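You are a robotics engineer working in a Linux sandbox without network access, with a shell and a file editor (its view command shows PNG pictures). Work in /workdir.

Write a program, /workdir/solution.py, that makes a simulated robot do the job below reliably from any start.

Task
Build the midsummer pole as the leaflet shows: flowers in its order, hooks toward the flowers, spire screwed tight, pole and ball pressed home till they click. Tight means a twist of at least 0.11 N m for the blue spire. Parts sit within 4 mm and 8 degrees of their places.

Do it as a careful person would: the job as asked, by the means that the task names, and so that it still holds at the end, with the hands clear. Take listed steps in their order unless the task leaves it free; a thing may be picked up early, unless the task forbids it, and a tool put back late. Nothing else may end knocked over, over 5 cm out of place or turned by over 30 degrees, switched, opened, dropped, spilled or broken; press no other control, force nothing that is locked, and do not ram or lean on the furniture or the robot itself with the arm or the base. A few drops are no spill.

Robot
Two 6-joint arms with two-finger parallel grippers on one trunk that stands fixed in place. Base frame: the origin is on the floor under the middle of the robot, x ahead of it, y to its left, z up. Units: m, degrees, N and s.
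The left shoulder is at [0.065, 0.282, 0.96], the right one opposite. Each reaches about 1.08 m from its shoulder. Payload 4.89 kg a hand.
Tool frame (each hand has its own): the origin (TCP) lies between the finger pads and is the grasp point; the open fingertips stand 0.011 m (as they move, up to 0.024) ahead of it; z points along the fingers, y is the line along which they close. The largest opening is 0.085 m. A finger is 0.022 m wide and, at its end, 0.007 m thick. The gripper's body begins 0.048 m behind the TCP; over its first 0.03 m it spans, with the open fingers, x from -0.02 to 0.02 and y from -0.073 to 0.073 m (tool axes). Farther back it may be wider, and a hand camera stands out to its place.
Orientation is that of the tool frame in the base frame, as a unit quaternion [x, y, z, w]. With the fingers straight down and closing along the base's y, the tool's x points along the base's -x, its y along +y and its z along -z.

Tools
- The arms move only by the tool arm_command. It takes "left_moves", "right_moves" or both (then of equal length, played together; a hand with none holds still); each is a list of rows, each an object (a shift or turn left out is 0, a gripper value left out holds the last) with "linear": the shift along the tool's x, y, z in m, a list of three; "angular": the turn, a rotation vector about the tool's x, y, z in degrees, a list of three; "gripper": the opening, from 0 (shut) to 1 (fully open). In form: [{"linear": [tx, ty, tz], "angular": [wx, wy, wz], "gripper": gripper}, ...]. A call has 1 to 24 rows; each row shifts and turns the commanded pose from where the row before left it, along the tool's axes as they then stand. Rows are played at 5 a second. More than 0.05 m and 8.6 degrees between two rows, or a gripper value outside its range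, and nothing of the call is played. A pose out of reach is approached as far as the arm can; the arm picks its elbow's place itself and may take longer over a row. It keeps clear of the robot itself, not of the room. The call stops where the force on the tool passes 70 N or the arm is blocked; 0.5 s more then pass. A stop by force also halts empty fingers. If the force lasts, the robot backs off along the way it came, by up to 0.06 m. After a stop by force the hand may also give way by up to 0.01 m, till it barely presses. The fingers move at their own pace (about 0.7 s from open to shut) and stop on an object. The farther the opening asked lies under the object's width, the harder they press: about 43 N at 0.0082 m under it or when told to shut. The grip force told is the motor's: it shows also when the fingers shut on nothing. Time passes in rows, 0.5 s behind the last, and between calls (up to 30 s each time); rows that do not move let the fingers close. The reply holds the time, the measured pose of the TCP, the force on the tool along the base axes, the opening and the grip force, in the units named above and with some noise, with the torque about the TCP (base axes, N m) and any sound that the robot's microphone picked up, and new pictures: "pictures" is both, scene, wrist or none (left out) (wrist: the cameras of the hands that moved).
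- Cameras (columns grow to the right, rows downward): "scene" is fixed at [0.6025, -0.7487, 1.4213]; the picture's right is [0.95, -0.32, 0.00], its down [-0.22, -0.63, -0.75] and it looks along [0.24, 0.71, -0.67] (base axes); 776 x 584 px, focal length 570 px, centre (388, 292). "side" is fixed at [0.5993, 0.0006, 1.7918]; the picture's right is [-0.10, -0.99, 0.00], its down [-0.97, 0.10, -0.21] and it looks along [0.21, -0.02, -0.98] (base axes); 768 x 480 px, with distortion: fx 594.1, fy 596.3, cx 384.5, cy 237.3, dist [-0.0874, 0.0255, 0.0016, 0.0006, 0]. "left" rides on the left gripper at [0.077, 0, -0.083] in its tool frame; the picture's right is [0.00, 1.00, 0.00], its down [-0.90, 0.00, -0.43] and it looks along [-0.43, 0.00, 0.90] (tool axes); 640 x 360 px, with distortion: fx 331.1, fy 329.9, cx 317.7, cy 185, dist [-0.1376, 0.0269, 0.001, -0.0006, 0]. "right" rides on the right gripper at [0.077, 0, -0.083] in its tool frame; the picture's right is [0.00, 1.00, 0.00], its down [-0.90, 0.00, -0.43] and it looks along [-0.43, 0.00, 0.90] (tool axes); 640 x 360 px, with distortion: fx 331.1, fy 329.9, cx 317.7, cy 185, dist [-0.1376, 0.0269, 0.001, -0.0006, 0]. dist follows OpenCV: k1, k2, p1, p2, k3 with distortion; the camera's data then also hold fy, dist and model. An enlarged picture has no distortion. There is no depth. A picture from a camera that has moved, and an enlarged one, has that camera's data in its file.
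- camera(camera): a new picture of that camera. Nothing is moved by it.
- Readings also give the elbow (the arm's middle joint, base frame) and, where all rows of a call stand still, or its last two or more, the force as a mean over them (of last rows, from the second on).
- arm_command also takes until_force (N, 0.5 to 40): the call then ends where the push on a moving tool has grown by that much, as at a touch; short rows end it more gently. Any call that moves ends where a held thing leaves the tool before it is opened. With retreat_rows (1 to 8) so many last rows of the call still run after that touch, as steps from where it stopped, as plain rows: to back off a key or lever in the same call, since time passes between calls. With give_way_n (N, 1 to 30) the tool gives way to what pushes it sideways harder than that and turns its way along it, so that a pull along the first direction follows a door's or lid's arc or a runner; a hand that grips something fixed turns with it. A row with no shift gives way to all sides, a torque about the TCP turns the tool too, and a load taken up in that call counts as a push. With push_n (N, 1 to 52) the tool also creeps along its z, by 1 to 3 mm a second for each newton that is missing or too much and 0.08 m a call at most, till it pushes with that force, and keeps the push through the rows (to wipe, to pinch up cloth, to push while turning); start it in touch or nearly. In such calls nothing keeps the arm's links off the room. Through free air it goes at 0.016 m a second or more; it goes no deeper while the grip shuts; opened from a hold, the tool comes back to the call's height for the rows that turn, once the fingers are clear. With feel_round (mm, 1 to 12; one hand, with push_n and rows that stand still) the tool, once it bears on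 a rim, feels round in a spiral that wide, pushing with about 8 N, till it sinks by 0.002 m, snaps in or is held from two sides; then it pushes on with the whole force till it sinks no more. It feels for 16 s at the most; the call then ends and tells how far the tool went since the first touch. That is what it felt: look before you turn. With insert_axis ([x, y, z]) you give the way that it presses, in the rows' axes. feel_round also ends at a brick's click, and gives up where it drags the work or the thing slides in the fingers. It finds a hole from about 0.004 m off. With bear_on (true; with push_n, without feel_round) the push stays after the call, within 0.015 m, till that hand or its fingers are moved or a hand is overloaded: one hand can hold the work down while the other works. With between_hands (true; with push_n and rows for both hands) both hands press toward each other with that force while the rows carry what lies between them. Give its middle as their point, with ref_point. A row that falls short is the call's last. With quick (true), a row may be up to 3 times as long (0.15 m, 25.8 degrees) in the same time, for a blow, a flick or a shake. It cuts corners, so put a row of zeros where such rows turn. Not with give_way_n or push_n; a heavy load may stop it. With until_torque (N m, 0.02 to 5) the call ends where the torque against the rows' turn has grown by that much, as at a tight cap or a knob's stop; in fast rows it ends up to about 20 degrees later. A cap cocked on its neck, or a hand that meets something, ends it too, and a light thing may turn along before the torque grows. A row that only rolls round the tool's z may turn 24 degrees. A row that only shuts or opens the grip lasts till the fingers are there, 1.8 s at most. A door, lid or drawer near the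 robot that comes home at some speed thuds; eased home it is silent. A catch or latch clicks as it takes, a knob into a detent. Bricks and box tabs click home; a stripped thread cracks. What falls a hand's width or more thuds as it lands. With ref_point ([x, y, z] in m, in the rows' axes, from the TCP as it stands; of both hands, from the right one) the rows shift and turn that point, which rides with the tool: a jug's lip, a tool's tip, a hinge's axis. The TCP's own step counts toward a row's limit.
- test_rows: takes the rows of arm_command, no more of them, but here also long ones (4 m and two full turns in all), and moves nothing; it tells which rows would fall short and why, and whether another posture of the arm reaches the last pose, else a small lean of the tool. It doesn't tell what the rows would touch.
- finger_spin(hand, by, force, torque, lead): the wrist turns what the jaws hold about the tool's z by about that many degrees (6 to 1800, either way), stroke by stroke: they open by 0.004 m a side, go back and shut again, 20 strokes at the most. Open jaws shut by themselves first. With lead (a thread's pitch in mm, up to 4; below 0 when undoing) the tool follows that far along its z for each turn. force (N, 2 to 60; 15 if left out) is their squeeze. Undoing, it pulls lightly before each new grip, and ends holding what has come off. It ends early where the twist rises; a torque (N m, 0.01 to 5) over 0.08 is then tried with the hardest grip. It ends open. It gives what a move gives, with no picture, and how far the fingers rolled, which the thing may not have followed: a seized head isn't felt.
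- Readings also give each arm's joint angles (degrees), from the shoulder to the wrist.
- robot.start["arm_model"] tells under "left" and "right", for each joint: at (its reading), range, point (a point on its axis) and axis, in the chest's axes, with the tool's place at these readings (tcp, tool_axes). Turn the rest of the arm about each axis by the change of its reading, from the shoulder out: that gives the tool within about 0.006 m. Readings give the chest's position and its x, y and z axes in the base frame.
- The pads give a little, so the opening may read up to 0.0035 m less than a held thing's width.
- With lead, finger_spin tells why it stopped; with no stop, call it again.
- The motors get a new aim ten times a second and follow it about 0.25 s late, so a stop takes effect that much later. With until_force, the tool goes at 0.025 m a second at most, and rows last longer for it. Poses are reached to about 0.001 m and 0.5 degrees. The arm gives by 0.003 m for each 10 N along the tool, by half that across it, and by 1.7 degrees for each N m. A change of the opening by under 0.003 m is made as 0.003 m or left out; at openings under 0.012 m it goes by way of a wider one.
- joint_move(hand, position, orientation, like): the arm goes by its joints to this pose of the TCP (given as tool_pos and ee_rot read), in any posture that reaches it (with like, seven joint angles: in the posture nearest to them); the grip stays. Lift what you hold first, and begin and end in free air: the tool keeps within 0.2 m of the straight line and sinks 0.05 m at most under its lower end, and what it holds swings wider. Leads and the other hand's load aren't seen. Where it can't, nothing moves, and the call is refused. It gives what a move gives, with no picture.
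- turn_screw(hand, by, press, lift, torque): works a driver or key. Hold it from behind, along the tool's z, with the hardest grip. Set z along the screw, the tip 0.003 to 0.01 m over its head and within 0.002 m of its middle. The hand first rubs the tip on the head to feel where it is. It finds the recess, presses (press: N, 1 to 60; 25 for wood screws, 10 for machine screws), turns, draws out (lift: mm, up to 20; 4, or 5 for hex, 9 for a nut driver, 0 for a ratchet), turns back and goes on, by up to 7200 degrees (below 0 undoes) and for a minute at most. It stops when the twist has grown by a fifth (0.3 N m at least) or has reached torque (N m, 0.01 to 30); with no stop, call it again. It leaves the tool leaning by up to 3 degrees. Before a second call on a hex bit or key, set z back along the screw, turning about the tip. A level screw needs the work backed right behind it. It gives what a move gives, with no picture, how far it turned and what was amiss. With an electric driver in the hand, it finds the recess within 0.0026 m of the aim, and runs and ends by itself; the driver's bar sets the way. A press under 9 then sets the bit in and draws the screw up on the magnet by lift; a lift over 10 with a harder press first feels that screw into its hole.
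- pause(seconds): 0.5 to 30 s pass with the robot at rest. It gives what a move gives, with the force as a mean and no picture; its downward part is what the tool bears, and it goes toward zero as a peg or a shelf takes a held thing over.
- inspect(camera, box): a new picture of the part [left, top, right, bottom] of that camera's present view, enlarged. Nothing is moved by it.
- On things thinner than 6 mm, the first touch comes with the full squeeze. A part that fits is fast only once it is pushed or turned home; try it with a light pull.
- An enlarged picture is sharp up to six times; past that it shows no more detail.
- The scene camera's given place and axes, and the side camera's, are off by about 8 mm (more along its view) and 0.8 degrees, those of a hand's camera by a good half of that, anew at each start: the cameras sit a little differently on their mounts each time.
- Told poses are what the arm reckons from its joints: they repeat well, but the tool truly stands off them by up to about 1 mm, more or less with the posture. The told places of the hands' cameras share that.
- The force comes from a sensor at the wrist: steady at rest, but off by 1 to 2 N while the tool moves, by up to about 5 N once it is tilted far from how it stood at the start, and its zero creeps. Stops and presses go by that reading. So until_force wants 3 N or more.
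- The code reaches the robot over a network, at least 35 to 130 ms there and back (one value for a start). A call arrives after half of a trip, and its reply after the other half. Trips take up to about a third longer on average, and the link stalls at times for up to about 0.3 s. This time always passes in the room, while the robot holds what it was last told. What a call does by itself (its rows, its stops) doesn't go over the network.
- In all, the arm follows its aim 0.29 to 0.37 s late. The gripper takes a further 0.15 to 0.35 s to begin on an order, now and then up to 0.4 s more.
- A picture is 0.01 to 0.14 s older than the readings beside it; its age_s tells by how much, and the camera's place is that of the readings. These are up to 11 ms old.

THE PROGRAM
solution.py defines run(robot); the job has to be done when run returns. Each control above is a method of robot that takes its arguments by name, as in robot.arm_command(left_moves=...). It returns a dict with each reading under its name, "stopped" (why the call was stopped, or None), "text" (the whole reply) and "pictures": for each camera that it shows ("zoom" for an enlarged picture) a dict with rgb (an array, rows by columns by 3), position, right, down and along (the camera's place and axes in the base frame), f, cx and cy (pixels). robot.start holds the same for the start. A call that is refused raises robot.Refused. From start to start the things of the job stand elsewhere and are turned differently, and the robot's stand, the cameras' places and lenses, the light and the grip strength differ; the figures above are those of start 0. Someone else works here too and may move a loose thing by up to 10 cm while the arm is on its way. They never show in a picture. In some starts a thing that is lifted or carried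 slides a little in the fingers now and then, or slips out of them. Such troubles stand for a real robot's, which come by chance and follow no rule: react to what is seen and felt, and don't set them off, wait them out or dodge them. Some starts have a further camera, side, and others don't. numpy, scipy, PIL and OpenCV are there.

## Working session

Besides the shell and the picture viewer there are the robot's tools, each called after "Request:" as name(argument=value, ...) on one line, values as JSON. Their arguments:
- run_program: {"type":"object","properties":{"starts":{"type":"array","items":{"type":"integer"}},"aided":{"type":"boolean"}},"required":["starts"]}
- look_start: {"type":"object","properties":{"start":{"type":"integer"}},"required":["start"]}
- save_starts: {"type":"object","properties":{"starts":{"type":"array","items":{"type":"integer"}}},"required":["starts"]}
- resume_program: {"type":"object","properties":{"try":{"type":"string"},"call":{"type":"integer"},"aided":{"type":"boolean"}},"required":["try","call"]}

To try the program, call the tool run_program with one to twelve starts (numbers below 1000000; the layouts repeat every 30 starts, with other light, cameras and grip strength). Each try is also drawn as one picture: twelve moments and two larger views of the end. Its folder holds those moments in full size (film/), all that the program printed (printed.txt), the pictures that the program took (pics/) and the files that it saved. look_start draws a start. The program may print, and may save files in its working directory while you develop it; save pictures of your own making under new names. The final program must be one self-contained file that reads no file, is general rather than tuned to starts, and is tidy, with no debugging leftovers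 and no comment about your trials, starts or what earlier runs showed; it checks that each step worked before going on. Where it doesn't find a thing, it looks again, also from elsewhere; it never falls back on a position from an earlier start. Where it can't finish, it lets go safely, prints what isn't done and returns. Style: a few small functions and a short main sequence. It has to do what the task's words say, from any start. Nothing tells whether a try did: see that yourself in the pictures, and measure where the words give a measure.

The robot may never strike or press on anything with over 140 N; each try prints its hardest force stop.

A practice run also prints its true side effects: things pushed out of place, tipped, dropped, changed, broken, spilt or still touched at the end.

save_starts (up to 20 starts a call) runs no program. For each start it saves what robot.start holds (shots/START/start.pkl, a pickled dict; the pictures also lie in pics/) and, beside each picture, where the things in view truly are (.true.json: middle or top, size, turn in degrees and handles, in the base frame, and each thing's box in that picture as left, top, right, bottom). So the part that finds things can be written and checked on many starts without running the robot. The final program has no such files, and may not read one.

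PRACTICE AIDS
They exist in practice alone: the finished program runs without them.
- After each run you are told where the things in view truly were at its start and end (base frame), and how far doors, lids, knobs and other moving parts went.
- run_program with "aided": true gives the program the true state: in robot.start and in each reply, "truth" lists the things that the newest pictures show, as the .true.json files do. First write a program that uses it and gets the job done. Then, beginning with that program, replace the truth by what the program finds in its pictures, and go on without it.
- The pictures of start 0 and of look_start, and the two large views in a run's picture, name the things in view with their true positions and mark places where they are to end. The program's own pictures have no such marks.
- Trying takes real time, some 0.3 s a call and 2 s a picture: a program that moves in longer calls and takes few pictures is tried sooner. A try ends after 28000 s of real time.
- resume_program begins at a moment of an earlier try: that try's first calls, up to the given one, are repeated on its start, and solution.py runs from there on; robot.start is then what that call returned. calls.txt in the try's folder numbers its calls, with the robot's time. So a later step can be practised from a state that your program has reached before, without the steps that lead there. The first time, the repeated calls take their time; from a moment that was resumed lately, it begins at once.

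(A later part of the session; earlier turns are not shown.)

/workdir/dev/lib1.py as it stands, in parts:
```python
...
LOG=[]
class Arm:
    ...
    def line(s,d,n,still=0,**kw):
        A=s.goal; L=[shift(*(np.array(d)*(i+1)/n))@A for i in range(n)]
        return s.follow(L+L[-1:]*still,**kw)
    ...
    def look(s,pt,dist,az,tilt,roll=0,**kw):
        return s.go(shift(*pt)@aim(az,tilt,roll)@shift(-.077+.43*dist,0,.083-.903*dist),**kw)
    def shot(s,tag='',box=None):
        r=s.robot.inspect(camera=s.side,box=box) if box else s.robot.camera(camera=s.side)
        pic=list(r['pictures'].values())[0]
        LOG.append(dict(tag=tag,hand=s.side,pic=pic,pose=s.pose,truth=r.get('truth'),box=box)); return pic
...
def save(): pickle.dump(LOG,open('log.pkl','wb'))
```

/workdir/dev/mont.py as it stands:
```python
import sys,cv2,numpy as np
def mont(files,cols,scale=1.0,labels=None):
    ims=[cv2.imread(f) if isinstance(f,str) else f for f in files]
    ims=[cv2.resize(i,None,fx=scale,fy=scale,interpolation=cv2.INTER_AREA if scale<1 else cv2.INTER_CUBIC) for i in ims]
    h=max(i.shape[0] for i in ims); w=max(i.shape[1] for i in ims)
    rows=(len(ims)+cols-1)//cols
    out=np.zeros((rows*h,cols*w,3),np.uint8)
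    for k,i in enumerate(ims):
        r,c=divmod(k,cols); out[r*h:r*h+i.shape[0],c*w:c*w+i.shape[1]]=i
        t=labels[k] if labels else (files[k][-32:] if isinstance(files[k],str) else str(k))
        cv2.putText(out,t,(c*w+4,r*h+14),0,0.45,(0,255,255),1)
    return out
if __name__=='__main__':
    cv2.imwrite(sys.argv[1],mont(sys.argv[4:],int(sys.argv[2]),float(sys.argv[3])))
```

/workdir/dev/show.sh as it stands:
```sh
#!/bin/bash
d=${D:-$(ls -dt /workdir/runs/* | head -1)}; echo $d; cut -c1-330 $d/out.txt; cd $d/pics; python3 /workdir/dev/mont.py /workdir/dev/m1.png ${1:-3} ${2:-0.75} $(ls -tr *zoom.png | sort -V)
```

```bash
cd /workdir; dev/show.sh 3 0.8 | sed -e 's/e=\[[^]]*\]//' -e 's/el=.*j7=[-0-9.]*//'
```

```text
/workdir/runs/018_start0
touch t=345.0 p=[880.6  80.4 789.5]  0.3 F=[-0.3 -0.8  0.4] T=[ 0.03 -0.13  0.13] o=0.0 g=33.1  stopped in row 6 (left hand): the force on the tool changed by as much as was asked
hold t=346.9 p=[880.5  80.6 789.4]  0.5 F=[-5.8 -0.4 19. ] T=[0.02 0.02 0.15] o=0.0 g=33.3 
wait t=347.9 p=[ 916.4  -53.3 1009.7]  0.2 F=[-0.2 -0.3  0.3] T=[ 0.05  0.02 -0.02] o=0.0372 g=0.0 
grip t=349.4 p=[ 917.9  -54.9 1009.9]  0.4 F=[ 3.  -2.5  1.2] T=[ 0.    0.01 -0.05] o=0.0267 g=42.8 
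wait t=350.5 p=[ 917.9  -54.9 1009.9]  0.4 F=[ 3.3 -2.6  0.9] T=[ 0.    0.   -0.05] o=0.0267 g=42.8 
a-6 t=352.0 p=[ 917.4  -54.9 1009.9]  0.3 F=[ 3.7 -1.8  0.3] T=[0.17 0.05 0.07] o=0.0267 g=42.5 
a-12 t=353.5 p=[ 916.7  -54.9 1009.9]  0.3 F=[ 2.9 -3.   0.5] T=[0.07 0.18 0.13] o=0.0267 g=43.4 
a-18 t=355.0 p=[ 916.6  -54.7 1009.9]  0.3 F=[ 1.  -2.8  0.4] T=[0.09 0.26 0.25] o=0.0267 g=43.1 
a-24 t=356.5 p=[ 916.3  -54.4 1009.9]  0.3 F=[ 1.6 -4.2  0.6] T=[0.22 0.04 0.32] o=0.0267 g=42.8 
a-30 t=358.0 p=[ 915.9  -53.8 1009.9]  0.5 F=[ 2.6 -2.2  0.4] T=[0.28 0.01 0.31] o=0.0267 g=43.0 
a-36 t=359.5 p=[ 915.5  -53.6 1009.8]  0.7 F=[ 3.2 -2.9  0.8] T=[0.31 0.14 0.46] o=0.0267 g=42.6 
a-42 t=361.0 p=[ 915.3  -53.6 1009.9]  0.8 F=[ 2.6 -2.8  0.6] T=[ 0.26 -0.05  0.53] o=0.0267 g=43.1 
a-48 t=362.5 p=[ 915.2  -53.3 1009.8]  0.5 F=[ 1.7 -2.3  1.1] T=[0.15 0.19 0.46] o=0.0273 g=42.7 
a-54 t=364.0 p=[ 915.8  -53.1 1010. ]  0.7 F=[ 3.1 -0.4  1. ] T=[0.12 0.08 0.49] o=0.0273 g=42.8 
a-60 t=365.5 p=[ 915.9  -52.8 1010. ]  0.7 F=[ 4.1 -0.2  0.8] T=[0.39 0.08 0.53] o=0.0276 g=43.0 
a-66 t=367.0 p=[ 915.7  -53.  1009.9]  0.3 F=[3.5 0.6 1.5] T=[0.43 0.02 0.3 ] o=0.0279 g=43.0 
a-72 t=368.5 p=[ 915.4  -53.4 1009.9]  0.8 F=[ 5.2 -2.1  0.9] T=[0.16 0.02 0.37] o=0.0276 g=42.9 
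a-78 t=370.0 p=[ 915.6  -54.  1009.9]  0.5 F=[ 3.7 -3.   0.9] T=[0.14 0.   0.17] o=0.0273 g=42.8 
a-84 t=371.5 p=[ 915.6  -54.2 1010.3]  0.6 F=[ 2.  -5.3  0.9] T=[0.04 0.04 0.29] o=0.0273 g=42.6 
a-90 t=373.0 p=[ 914.8  -54.1 1010.3]  0.6 F=[ 2.1 -4.4  1.3] T=[0.14 0.24 0.32] o=0.0267 g=42.3 
grip t=375.2 p=[ 914.7  -52.5 1010.3]  0.3 F=[ 0.4 -1.8  1.2] T=[0.27 0.16 0.11] o=0.0372 g=0.2 
wait t=376.3 p=[ 915.   -52.1 1010.1]  0.3 F=[ 0.  -1.9  1.2] T=[0.28 0.11 0.13] o=0.0372 g=0.1 
wait t=379.6 p=[ 917.3  -53.5 1009.8]  0.2 F=[-0.3 -0.7  0.5] T=[ 0.06  0.03 -0.02] o=0.0372 g=0.1 
grip t=381.1 p=[ 915.8  -53.3 1009.5]  0.3 F=[-2.3  0.1  0.4] T=[0.07 0.07 0.  ] o=0.0273 g=42.5 
wait t=382.1 p=[ 915.8  -53.4 1009.5]  0.3 F=[-2.   0.6  0.4] T=[ 0.16 -0.11 -0.03] o=0.0273 g=42.6 
a-6 t=383.7 p=[ 915.4  -54.2 1009.6]  0.9 F=[-5.6 -0.5  0.2] T=[0.14 0.28 0.38] o=0.0273 g=43.3 
a-12 t=385.2 p=[ 916.   -53.7 1009.4]  0.9 F=[-2.4 -0.9  0.6] T=[0.19 0.24 0.38] o=0.0273 g=42.8 
a-18 t=386.7 p=[ 916.8  -53.2 1009.4]  0.8 F=[-1.1  0.7  0.7] T=[0.19 0.11 0.4 ] o=0.0276 g=43.1 
a-24 t=388.2 p=[ 916.3  -53.9 1009.4]  0.6 F=[-0.4  0.   1. ] T=[0.15 0.16 0.3 ] o=0.0276 g=42.5 
a-30 t=389.7 p=[ 915.9  -53.8 1009.5]  0.1 F=[ 0.8 -2.6  0.9] T=[0.06 0.03 0.22] o=0.0276 g=43.0 
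a-36 t=391.2 p=[ 916.1  -53.9 1009.5]  0.4 F=[ 2.8 -2.8  0.7] T=[ 0.1  -0.05  0.21] o=0.0273 g=43.0 
a-42 t=392.7 p=[ 916.3  -54.1 1009.6]  0.5 F=[ 2.1 -2.4  1. ] T=[ 0.09 -0.09  0.26] o=0.0276 g=42.9 
a-48 t=394.2 p=[ 916.4  -54.4 1009.7]  0.6 F=[ 4.9 -3.6  1. ] T=[0.21 0.08 0.39] o=0.0264 g=43.0 
a-54 t=395.7 p=[ 916.4  -54.4 1009.8]  0.5 F=[ 4.1 -4.1  1.1] T=[0.34 0.08 0.39] o=0.0273 g=42.6 
a-60 t=397.2 p=[ 916.2  -54.3 1010.4]  0.7 F=[ 4.1 -4.3  1.1] T=[0.23 0.08 0.46] o=0.0273 g=42.6 
a-66 t=398.7 p=[ 916.3  -54.8 1010.6]  0.6 F=[ 4.1 -4.5  1.3] T=[0.29 0.11 0.49] o=0.0273 g=42.4 
a-72 t=400.2 p=[ 916.5  -54.4 1011.4]  0.5 F=[ 5.5 -5.9  2.6] T=[0.33 0.01 0.41] o=0.0276 g=42.8 
a-78 t=401.7 p=[ 917.1  -55.6 1011.9]  0.3 F=[ 6.  -6.5  3.8] T=[0.22 0.1  0.34] o=0.0267 g=42.3 
a-84 t=403.2 p=[ 917.4  -56.6 1015.3]  0.8 F=[ 8.6 -9.1  8.5] T=[0.1  0.04 0.15] o=0.0232 g=43.2 
a-90 t=405.4 p=[ 917.2  -57.9 1020.3]  0.5 F=[  9.6 -11.9  16. ] T=[0.36 0.44 0.19] o=0.0019 g=35.4 
grip t=408.2 p=[ 919.   -59.8 1023.1]  0.5 F=[ 0.2 -1.3  1. ] T=[0.19 0.13 0.08] o=0.0372 g=0.0 
wait t=409.3 p=[ 919.1  -59.9 1023. ]  0.5 F=[ 0.1 -1.4  1.3] T=[0.21 0.15 0.08] o=0.0372 g=0.0 
wait t=412.7 p=[880.8  76.4 789.7]  0.7 F=[-5.3 -9.6 19. ] T=[-0.27 -0.03  0.09] o=0.0 g=32.9 
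```

View /workdir/dev/m1.png

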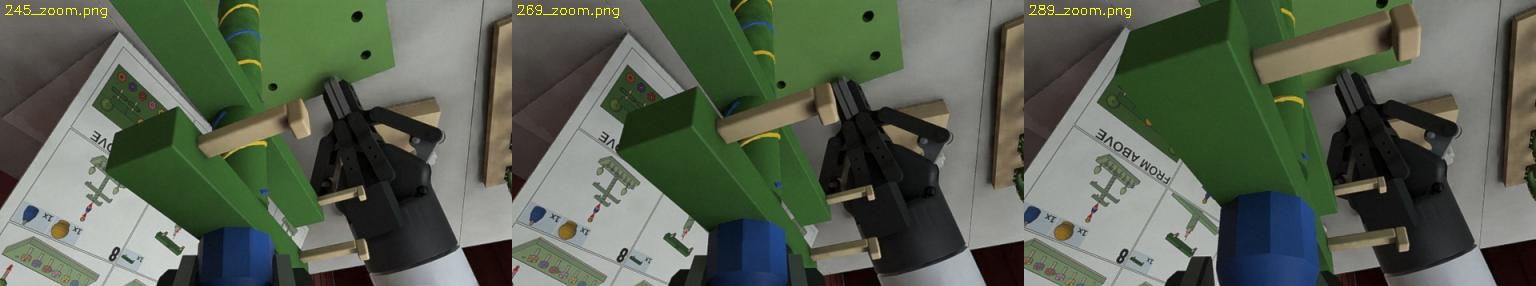

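```bash
cd /workdir
cat dev/lib1.py - > solution.py <<'E'
def run(robot):
    R,L=Arm(robot,'right'),Arm(robot,'left')
    c=[t for t in robot.start['truth'] if t['name']=='pole foot'][0]['centre']; c=np.array([c[0],c[1],.764])
    R.look([.84,-.30,.76],.45,0,0); R.shot('over')
    L.look([.84,.22,.76],.42,0,0); L.shot('over')
    L.look([1.07,.2,.82],.3,0,25); L.shot('leaflet')
    for d,az,t in [(.30,10,15),(.30,-35,-10),(.28,-60,25)]:
        L.look(c,d,az,t); L.shot('foot')
    L.look([.88,.26,.80],.22,-60,30); L.shot('flowers')
    L.look([.72,.24,.77],.25,0,25); L.shot('wreaths')
    for d,az,t in [(.30,-10,15),(.30,35,-10),(.28,45,25)]:
        R.look(c,d,az,t); R.shot('foot')
    R.look([.75,-.02,.76],.25,25,25); R.shot('ball')
    R.look([.96,-.3,.85],.30,10,35); R.shot('birch')
    R.look([.78,-.34,.76],.30,20,10); R.shot('bars')
    for e in LOG: e['pic']={k:v for k,v in e['pic'].items()}
    save()
E
```

```text
(no output)
```

Request:
run_program(starts=[1,2,3,4,5,6], aided=true)

```text
start 1: the program ran to its end; ended at 39 s after 28 calls; force stops 0; side effects: none; picture: runs/019_start1/film.png
truly, at the start (base frame, m): pole foot middle [0.868, -0.047, 0.752], turned -96.0 degrees; long crossbar middle [0.674, -0.311, 0.747], turned -91.0 degrees; large wreath middle [0.69, 0.354, 0.771], turned -94.0 degrees; large wreath middle [0.685, 0.282, 0.771], turned -94.0 degrees; short crossbar middle [0.832, -0.307, 0.747], turned -85.0 degrees; small wreath middle [0.681, 0.21, 0.766], turned -94.0 degrees; small wreath middle [0.676, 0.138, 0.766], turned -94.0 degrees; pole sleeve middle [0.771, -0.372, 0.763], turned -89.0 degrees; white flower middle [0.918, 0.17, 0.775], turned -71.0 degrees; blue flower middle [0.945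, 0.272, 0.775], turned -71.0 degrees; yellow flower middle [0.861, 0.335, 0.775], turned -71.0 degrees; pink flower middle [0.964, 0.217, 0.775], turned -71.0 degrees; red flower middle [0.899, 0.225, 0.775], turned -71.0 degrees; purple flower middle [0.88, 0.28, 0.775], turned -71.0 degrees; orange flower middle [0.926, 0.326, 0.775], turned -71.0 degrees; little birch middle [0.94, -0.253, 0.796], turned -76.0 degrees
truly, at the end (base frame, m): pole foot middle [0.868, -0.047, 0.752], turned -96.0 degrees; long crossbar middle [0.674, -0.311, 0.747], turned -91.0 degrees; large wreath middle [0.69, 0.354, 0.771], turned -94.0 degrees; large wreath middle [0.685, 0.282, 0.771], turned -94.0 degrees; short crossbar middle [0.832, -0.307, 0.747], turned -85.0 degrees; small wreath middle [0.681, 0.21, 0.766], turned -94.0 degrees; small wreath middle [0.676, 0.138, 0.766], turned -94.0 degrees; pole sleeve middle [0.771, -0.372, 0.763], turned -89.0 degrees; white flower middle [0.918, 0.17, 0.775], turned -71.0 degrees; blue flower middle [0.945, 0.272, 0.775], turned -71.0 degrees; yellow flower middle [0.861, 0.335, 0.775], turned -71.0 degrees; pink flower middle [0.964, 0.217, 0.775], turned -71.0 degrees; red flower middle [0.899, 0.225, 0.775], turned -71.0 degrees; purple flower middle [0.88, 0.28, 0.775], turned -71.0 degrees; orange flower middle [0.926, 0.326, 0.775], turned -71.0 degrees; little birch middle [0.94, -0.253, 0.796], turned -76.0 degrees

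start 2: the program ran to its end; ended at 38 s after 28 calls; force stops 0; side effects: none; picture: runs/019_start2/film.png
truly, at the start (base frame, m): pole foot middle [0.862, -0.056, 0.752], turned -99.0 degrees; long crossbar middle [0.67, -0.333, 0.747], turned -81.0 degrees; large wreath middle [0.7, 0.373, 0.771], turned -99.0 degrees; large wreath middle [0.689, 0.302, 0.771], turned -99.0 degrees; short crossbar middle [0.843, -0.28, 0.747], turned -112.0 degrees; small wreath middle [0.678, 0.231, 0.766], turned -99.0 degrees; small wreath middle [0.667, 0.16, 0.766], turned -99.0 degrees; pole sleeve middle [0.801, -0.438, 0.763], turned -112.0 degrees; white flower middle [0.818, 0.191, 0.775], turned -93.0 degrees; blue flower middle [0.88, 0.275, 0.775], turned -93.0 degrees; yellow flower middle [0.826, 0.365, 0.775], turned -93.0 degrees; pink flower middle [0.877, 0.217, 0.775], turned -93.0 degrees; red flower middle [0.821, 0.249, 0.775], turned -93.0 degrees; purple flower middle [0.824, 0.307, 0.775], turned -93.0 degrees; orange flower middle [0.883, 0.333, 0.775], turned -93.0 degrees; little birch middle [0.96, -0.263, 0.796], turned -84.0 degrees
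truly, at the end (base frame, m): pole foot middle [0.862, -0.056, 0.752], turned -99.0 degrees; long crossbar middle [0.67, -0.333, 0.747], turned -81.0 degrees; large wreath middle [0.7, 0.373, 0.771], turned -99.0 degrees; large wreath middle [0.689, 0.302, 0.771], turned -99.0 degrees; short crossbar middle [0.843, -0.28, 0.747], turned -112.0 degrees; small wreath middle [0.678, 0.231, 0.766], turned -99.0 degrees; small wreath middle [0.667, 0.16, 0.766], turned -99.0 degrees; pole sleeve middle [0.801, -0.438, 0.763], turned -112.0 degrees; white flower middle [0.818, 0.191, 0.775], turned -93.0 degrees; blue flower middle [0.88, 0.275, 0.775], turned -93.0 degrees; yellow flower middle [0.826, 0.365, 0.775], turned -93.0 degrees; pink flower middle [0.877, 0.217, 0.775], turned -93.0 degrees; red flower middle [0.821, 0.249, 0.775], turned -93.0 degrees; purple flower middle [0.824, 0.307, 0.775], turned -93.0 degrees; orange flower middle [0.883, 0.333, 0.775], turned -93.0 degrees; little birch middle [0.96, -0.263, 0.796], turned -84.0 degrees

start 3: the program ran to its end; ended at 40 s after 28 calls; force stops 0; side effects: none; picture: runs/019_start3/film.png
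truly, at the start (base frame, m): pole foot middle [0.848, -0.052, 0.752], turned -85.0 degrees; long crossbar middle [0.728, -0.366, 0.747], turned -92.0 degrees; large wreath middle [0.767, 0.378, 0.771], turned -96.0 degrees; large wreath middle [0.759, 0.306, 0.771], turned -96.0 degrees; short crossbar middle [0.826, -0.315, 0.747], turned -80.0 degrees; small wreath middle [0.75, 0.235, 0.766], turned -96.0 degrees; small wreath middle [0.742, 0.163, 0.766], turned -96.0 degrees; pole sleeve middle [0.905, -0.303, 0.763], turned -55.0 degrees; white flower middle [0.881, 0.159, 0.775], turned -80.0 degrees; blue flower middle [0.923, 0.255, 0.775], turned -80.0 degrees; yellow flower middle [0.851, 0.33, 0.775], turned -80.0 degrees; pink flower middle [0.933, 0.198, 0.775], turned -80.0 degrees; red flower middle [0.871, 0.216, 0.775], turned -80.0 degrees; purple flower middle [0.861, 0.273, 0.775], turned -80.0 degrees; orange flower middle [0.913, 0.312, 0.775], turned -80.0 degrees; little birch middle [1.02, -0.155, 0.796], turned -80.0 degrees
truly, at the end (base frame, m): pole foot middle [0.848, -0.052, 0.752], turned -85.0 degrees; long crossbar middle [0.728, -0.366, 0.747], turned -92.0 degrees; large wreath middle [0.767, 0.378, 0.771], turned -96.0 degrees; large wreath middle [0.759, 0.306, 0.771], turned -96.0 degrees; short crossbar middle [0.826, -0.315, 0.747], turned -80.0 degrees; small wreath middle [0.75, 0.235, 0.766], turned -96.0 degrees; small wreath middle [0.742, 0.163, 0.766], turned -96.0 degrees; pole sleeve middle [0.905, -0.303, 0.763], turned -55.0 degrees; white flower middle [0.881, 0.159, 0.775], turned -80.0 degrees; blue flower middle [0.923, 0.255, 0.775], turned -80.0 degrees; yellow flower middle [0.851, 0.33, 0.775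], turned -80.0 degrees; pink flower middle [0.933, 0.198, 0.775], turned -80.0 degrees; red flower middle [0.871, 0.216, 0.775], turned -80.0 degrees; purple flower middle [0.861, 0.273, 0.775], turned -80.0 degrees; orange flower middle [0.913, 0.312, 0.775], turned -80.0 degrees; little birch middle [1.02, -0.155, 0.796], turned -80.0 degrees

start 4: the program ran to its end; ended at 40 s after 28 calls; force stops 0; side effects: none; picture: runs/019_start4/film.png
truly, at the start (base frame, m): pole foot middle [0.858, -0.048, 0.752], turned -92.0 degrees; long crossbar middle [0.712, -0.299, 0.747], turned -92.0 degrees; large wreath middle [0.782, 0.374, 0.771], turned -94.0 degrees; large wreath middle [0.777, 0.302, 0.771], turned -94.0 degrees; short crossbar middle [0.796, -0.309, 0.747], turned -95.0 degrees; small wreath middle [0.773, 0.23, 0.766], turned -94.0 degrees; small wreath middle [0.768, 0.158, 0.766], turned -94.0 degrees; pole sleeve middle [0.81, -0.436, 0.763], turned -72.0 degrees; white flower middle [0.928, 0.164, 0.775], turned -96.0 degrees; blue flower middle [0.994, 0.245, 0.775], turned -96.0 degrees; yellow flower middle [0.945, 0.337, 0.775], turned -96.0 degrees; pink flower middle [0.988, 0.187, 0.775], turned -96.0 degrees; red flower middle [0.933, 0.222, 0.775], turned -96.0 degrees; purple flower middle [0.939, 0.279, 0.775], turned -96.0 degrees; orange flower middle [1.0, 0.302, 0.775], turned -96.0 degrees; little birch middle [0.914, -0.298, 0.796], turned -84.0 degrees
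truly, at the end (base frame, m): pole foot middle [0.858, -0.048, 0.752], turned -92.0 degrees; long crossbar middle [0.712, -0.299, 0.747], turned -92.0 degrees; large wreath middle [0.782, 0.374, 0.771], turned -94.0 degrees; large wreath middle [0.777, 0.302, 0.771], turned -94.0 degrees; short crossbar middle [0.796, -0.309, 0.747], turned -95.0 degrees; small wreath middle [0.773, 0.23, 0.766], turned -94.0 degrees; small wreath middle [0.768, 0.158, 0.766], turned -94.0 degrees; pole sleeve middle [0.81, -0.436, 0.763], turned -72.0 degrees; white flower middle [0.928, 0.164, 0.775], turned -96.0 degrees; blue flower middle [0.994, 0.245, 0.775], turned -96.0 degrees; yellow flower middle [0.945, 0.337, 0.775], turned -96.0 degrees; pink flower middle [0.988, 0.187, 0.775], turned -96.0 degrees; red flower middle [0.933, 0.222, 0.775], turned -96.0 degrees; purple flower middle [0.939, 0.279, 0.775], turned -96.0 degrees; orange flower middle [1.0, 0.302, 0.775], turned -96.0 degrees; little birch middle [0.914, -0.298, 0.796], turned -84.0 degrees

start 5: the program ran to its end; ended at 36 s after 28 calls; force stops 0; side effects: none; picture: runs/019_start5/film.png
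truly, at the start (base frame, m): pole foot middle [0.888, -0.05, 0.752], turned -101.0 degrees; long crossbar middle [0.7, -0.314, 0.747], turned -86.0 degrees; large wreath middle [0.744, 0.35, 0.771], turned -100.0 degrees; large wreath middle [0.732, 0.279, 0.771], turned -100.0 degrees; short crossbar middle [0.789, -0.297, 0.747], turned -93.0 degrees; small wreath middle [0.72, 0.208, 0.766], turned -100.0 degrees; small wreath middle [0.708, 0.137, 0.766], turned -100.0 degrees; pole sleeve middle [0.879, -0.451, 0.763], turned -114.0 degrees; white flower middle [0.87, 0.186, 0.775], turned -88.0 degrees; blue flower middle [0.924, 0.275, 0.775], turned -88.0 degrees; yellow flower middle [0.862, 0.36, 0.775], turned -88.0 degrees; pink flower middle [0.926, 0.217, 0.775], turned -88.0 degrees; red flower middle [0.867, 0.244, 0.775], turned -88.0 degrees; purple flower middle [0.864, 0.302, 0.775], turned -88.0 degrees; orange flower middle [0.921, 0.333, 0.775], turned -88.0 degrees; little birch middle [0.969, -0.261, 0.796], turned -70.0 degrees
truly, at the end (base frame, m): pole foot middle [0.888, -0.05, 0.752], turned -101.0 degrees; long crossbar middle [0.7, -0.314, 0.747], turned -86.0 degrees; large wreath middle [0.744, 0.35, 0.771], turned -100.0 degrees; large wreath middle [0.732, 0.279, 0.771], turned -100.0 degrees; short crossbar middle [0.789, -0.297, 0.747], turned -93.0 degrees; small wreath middle [0.72, 0.208, 0.766], turned -100.0 degrees; small wreath middle [0.708, 0.137, 0.766], turned -100.0 degrees; pole sleeve middle [0.879, -0.451, 0.763], turned -114.0 degrees; white flower middle [0.87, 0.186, 0.775], turned -88.0 degrees; blue flower middle [0.924, 0.275, 0.775], turned -88.0 degrees; yellow flower middle [0.862, 0.36, 0.775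], turned -88.0 degrees; pink flower middle [0.926, 0.217, 0.775], turned -88.0 degrees; red flower middle [0.867, 0.244, 0.775], turned -88.0 degrees; purple flower middle [0.864, 0.302, 0.775], turned -88.0 degrees; orange flower middle [0.921, 0.333, 0.775], turned -88.0 degrees; little birch middle [0.969, -0.261, 0.796], turned -70.0 degrees

start 6: the program ran to its end; ended at 39 s after 28 calls; force stops 0; side effects: none; picture: runs/019_start6/film.png
truly, at the start (base frame, m): pole foot middle [0.845, -0.072, 0.752], turned -89.0 degrees; long crossbar middle [0.698, -0.339, 0.747], turned -81.0 degrees; large wreath middle [0.667, 0.341, 0.771], turned -77.0 degrees; large wreath middle [0.683, 0.271, 0.771], turned -77.0 degrees; short crossbar middle [0.858, -0.311, 0.747], turned -85.0 degrees; small wreath middle [0.699, 0.201, 0.766], turned -77.0 degrees; small wreath middle [0.714, 0.13, 0.766], turned -77.0 degrees; pole sleeve middle [0.797, -0.435, 0.763], turned -111.0 degrees; white flower middle [0.852, 0.157, 0.775], turned -88.0 degrees; blue flower middle [0.906, 0.247, 0.775], turned -88.0 degrees; yellow flower middle [0.845, 0.331, 0.775], turned -88.0 degrees; pink flower middle [0.909, 0.189, 0.775], turned -88.0 degrees; red flower middle [0.849, 0.215, 0.775], turned -88.0 degrees; purple flower middle [0.847, 0.273, 0.775], turned -88.0 degrees; orange flower middle [0.904, 0.305, 0.775], turned -88.0 degrees; little birch middle [0.952, -0.302, 0.796], turned -87.0 degrees
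truly, at the end (base frame, m): pole foot middle [0.845, -0.072, 0.752], turned -89.0 degrees; long crossbar middle [0.698, -0.339, 0.747], turned -81.0 degrees; large wreath middle [0.667, 0.341, 0.771], turned -77.0 degrees; large wreath middle [0.683, 0.271, 0.771], turned -77.0 degrees; short crossbar middle [0.858, -0.311, 0.747], turned -85.0 degrees; small wreath middle [0.699, 0.201, 0.766], turned -77.0 degrees; small wreath middle [0.714, 0.13, 0.766], turned -77.0 degrees; pole sleeve middle [0.797, -0.435, 0.763], turned -111.0 degrees; white flower middle [0.852, 0.157, 0.775], turned -88.0 degrees; blue flower middle [0.906, 0.247, 0.775], turned -88.0 degrees; yellow flower middle [0.845, 0.331, 0.775], turned -88.0 degrees; pink flower middle [0.909, 0.189, 0.775], turned -88.0 degrees; red flower middle [0.849, 0.215, 0.775], turned -88.0 degrees; purple flower middle [0.847, 0.273, 0.775], turned -88.0 degrees; orange flower middle [0.904, 0.305, 0.775], turned -88.0 degrees; little birch middle [0.952, -0.302, 0.796], turned -87.0 degrees
```

```bash
cd /workdir; ls -lt --time-style=full-iso runs/*/log.pkl | head -6; cat runs/019*/out.txt
```

```text
-rw-r--r-- 1 agent agent  9718164 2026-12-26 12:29:23.389346303 +0000 runs/019_start4/log.pkl
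-rw-r--r-- 1 agent agent  9718164 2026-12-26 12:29:11.894635628 +0000 runs/019_start2/log.pkl
-rw-r--r-- 1 agent agent  9718164 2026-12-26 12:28:32.809344455 +0000 runs/019_start3/log.pkl
-rw-r--r-- 1 agent agent  9718164 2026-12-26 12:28:31.753344416 +0000 runs/019_start1/log.pkl
-rw-r--r-- 1 agent agent  9718164 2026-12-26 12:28:27.221344250 +0000 runs/019_start6/log.pkl
-rw-r--r-- 1 agent agent  9718164 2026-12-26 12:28:25.885344202 +0000 runs/019_start5/log.pkl
```

```bash
cd /workdir
python3 dev/mont.py dev/m1.png 3 1.0 $(ls runs/019_start3/pics/*.png | sort -V | tail -14 | sed -n '1,2p;4,9p;11,14p')
```

```text
(no output)
```

View /workdir/dev/m1.png

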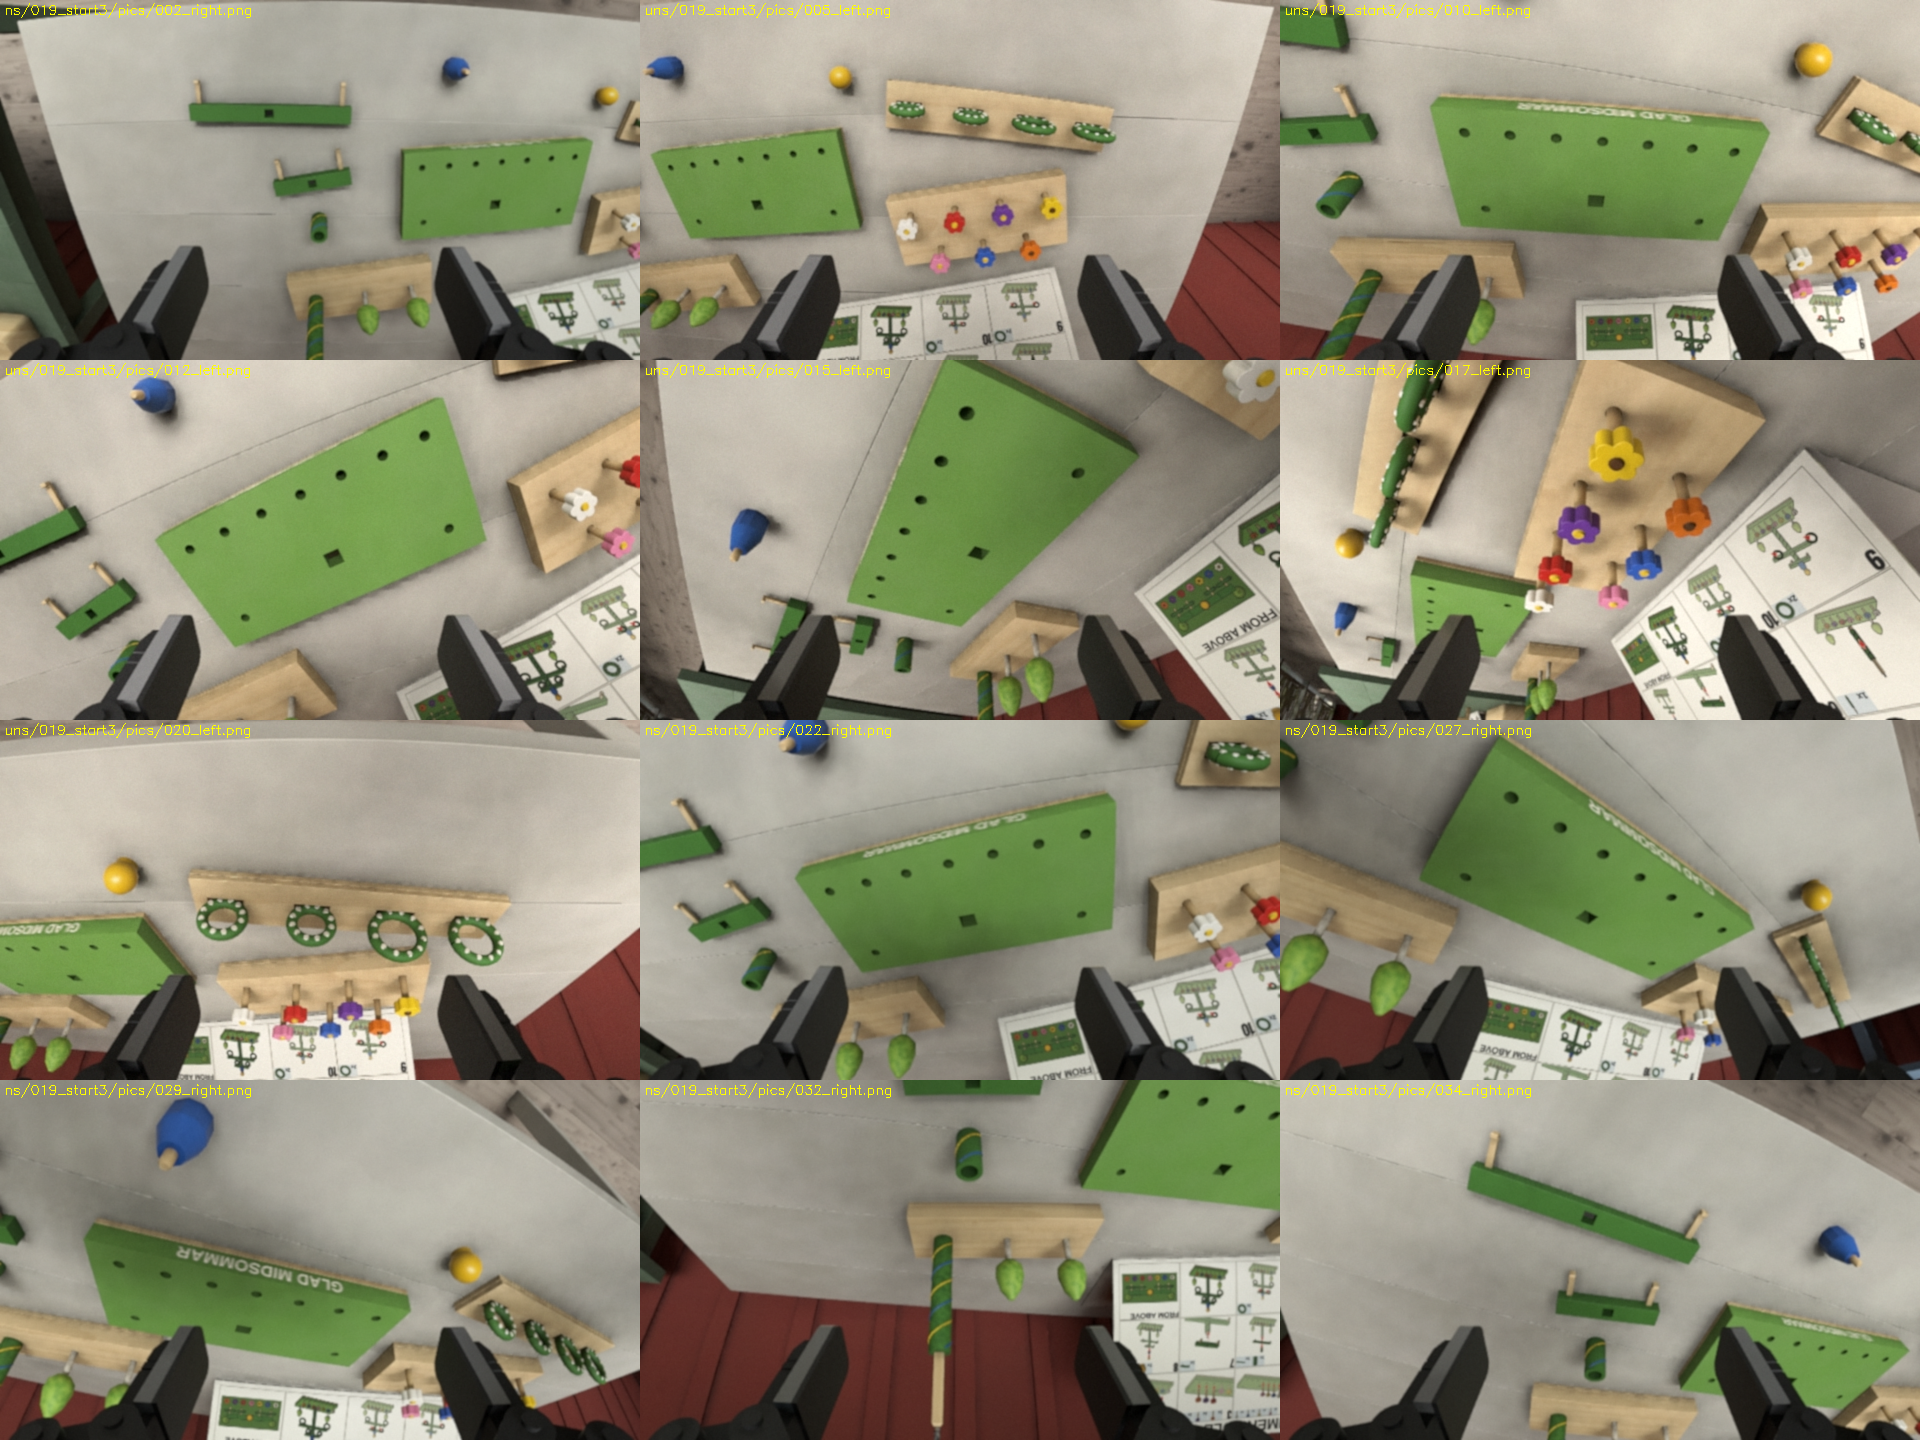

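```bash
cd /workdir; cat > dev/col.py <<'E'
import pickle,numpy as np,cv2,glob
import matplotlib
E
python3 dev/col.py; python3 - <<'E'
import pickle,numpy as np,cv2
np.set_printoptions(precision=2,suppress=True,linewidth=200)
tiles=[]
for s in range(1,7):
    L=pickle.load(open(f'/workdir/runs/019_start{s}/log.pkl','rb'))
    W={}
    H=np.zeros((2,180,100))
    for e in L:
        im=e['pic']['rgb'].astype(np.float32)
        if e['tag']=='over':
            mx=im.max(2); sat=1-im.min(2)/(mx+1); m=(sat<.25)&(mx>70)
            W[e['hand']]=np.median(im[m],0)
    print(s,W,[np.median(e['pic']['rgb'][(1-e['pic']['rgb'].min(2)/(e['pic']['rgb'].max(2)+1.)<.25)&(e['pic']['rgb'].max(2)>70)]) for e in L])
    for e in L:
        if e['tag'] not in('flowers','birch','bars','wreaths','ball'): continue
        im=cv2.GaussianBlur(e['pic']['rgb'].astype(np.float32),(0,0),1)/W[e['hand']]
        hsv=cv2.cvtColor(im,cv2.COLOR_RGB2HSV); m=hsv[...,2]>.2
        H[0]+=np.histogram2d(((hsv[...,0]+60)%360)[m],hsv[...,1][m],[180,100],[[0,360],[0,1]])[0]
    t=np.clip(np.log1p(H[0].T)*35,0,255).astype(np.uint8); t=cv2.applyColorMap(cv2.resize(t,(900,300),interpolation=cv2.INTER_NEAREST),cv2.COLORMAP_INFERNO)
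    for h in range(-60,300,20):
        x=int((h+60)*2.5); cv2.line(t,(x,0),(x,300),(80,80,80)); cv2.putText(t,str(h),(x+1,295),0,.35,(255,255,255))
    for k in range(10): cv2.line(t,(0,k*30),(900,k*30),(80,80,80))
    tiles.append(t)
cv2.imwrite('/workdir/dev/m1.png',np.vstack([np.hstack(tiles[i:i+2]) for i in (0,2,4)]))
E
```

```text
1 {'right': array([150., 139., 123.], dtype=float32), 'left': array([139., 132., 119.], dtype=float32)} [np.float64(136.0), np.float64(129.0), np.float64(123.0), np.float64(126.0), np.float64(148.0), np.float64(125.0), np.float64(132.0), np.float64(136.0), np.float64(111.0), np.float64(118.0), np.float64(126.0), np.float64(117.0), np.float64(116.0), np.float64(119.0)]
2 {'right': array([149., 142., 134.], dtype=float32), 'left': array([165., 154., 142.], dtype=float32)} [np.float64(141.0), np.float64(151.0), np.float64(149.0), np.float64(160.0), np.float64(153.0), np.float64(152.0), np.float64(140.0), np.float64(159.0), np.float64(134.0), np.float64(139.0), np.float64(142.0), np.float64(139.0), np.float64(122.0), np.float64(145.0)]
3 {'right': array([170., 167., 156.], dtype=float32), 'left': array([183., 176., 163.], dtype=float32)} [np.float64(163.0), np.float64(172.0), np.float64(165.0), np.float64(173.0), np.float64(178.0), np.float64(156.0), np.float64(178.0), np.float64(178.0), np.float64(159.0), np.float64(147.0), np.float64(157.0), np.float64(154.0), np.float64(148.0), np.float64(164.0)]
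4 {'right': array([189., 175., 153.], dtype=float32), 'left': array([189., 176., 155.], dtype=float32)} [np.float64(169.0), np.float64(172.0), np.float64(153.0), np.float64(151.0), np.float64(158.0), np.float64(161.0), np.float64(163.0), np.float64(168.0), np.float64(151.0), np.float64(149.0), np.float64(158.0), np.float64(152.0), np.float64(162.0), np.float64(160.0)]
5 {'right': array([182., 169., 150.], dtype=float32), 'left': array([141., 133., 118.], dtype=float32)} [np.float64(163.0), np.float64(129.0), np.float64(118.0), np.float64(117.0), np.float64(127.0), np.float64(123.0), np.float64(122.0), np.float64(128.0), np.float64(142.0), np.float64(134.0), np.float64(144.0), np.float64(136.0), np.float64(135.0), np.float64(143.0)]
6 {'right': array([151., 141., 122.], dtype=float32), 'left': array([166., 158., 141.], dtype=float32)} [np.float64(136.0), np.float64(151.0), np.float64(156.0), np.float64(125.0), np.float64(133.0), np.float64(127.0), np.float64(161.0), np.float64(141.0), np.float64(131.0), np.float64(126.0), np.float64(139.0), np.float64(130.0), np.float64(124.0), np.float64(142.0)]Traceback (most recent call last):
  File "/workdir/dev/col.py", line 2, in <module>
    import matplotlib
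ModuleNotFoundError: No module named 'matplotlib'
```

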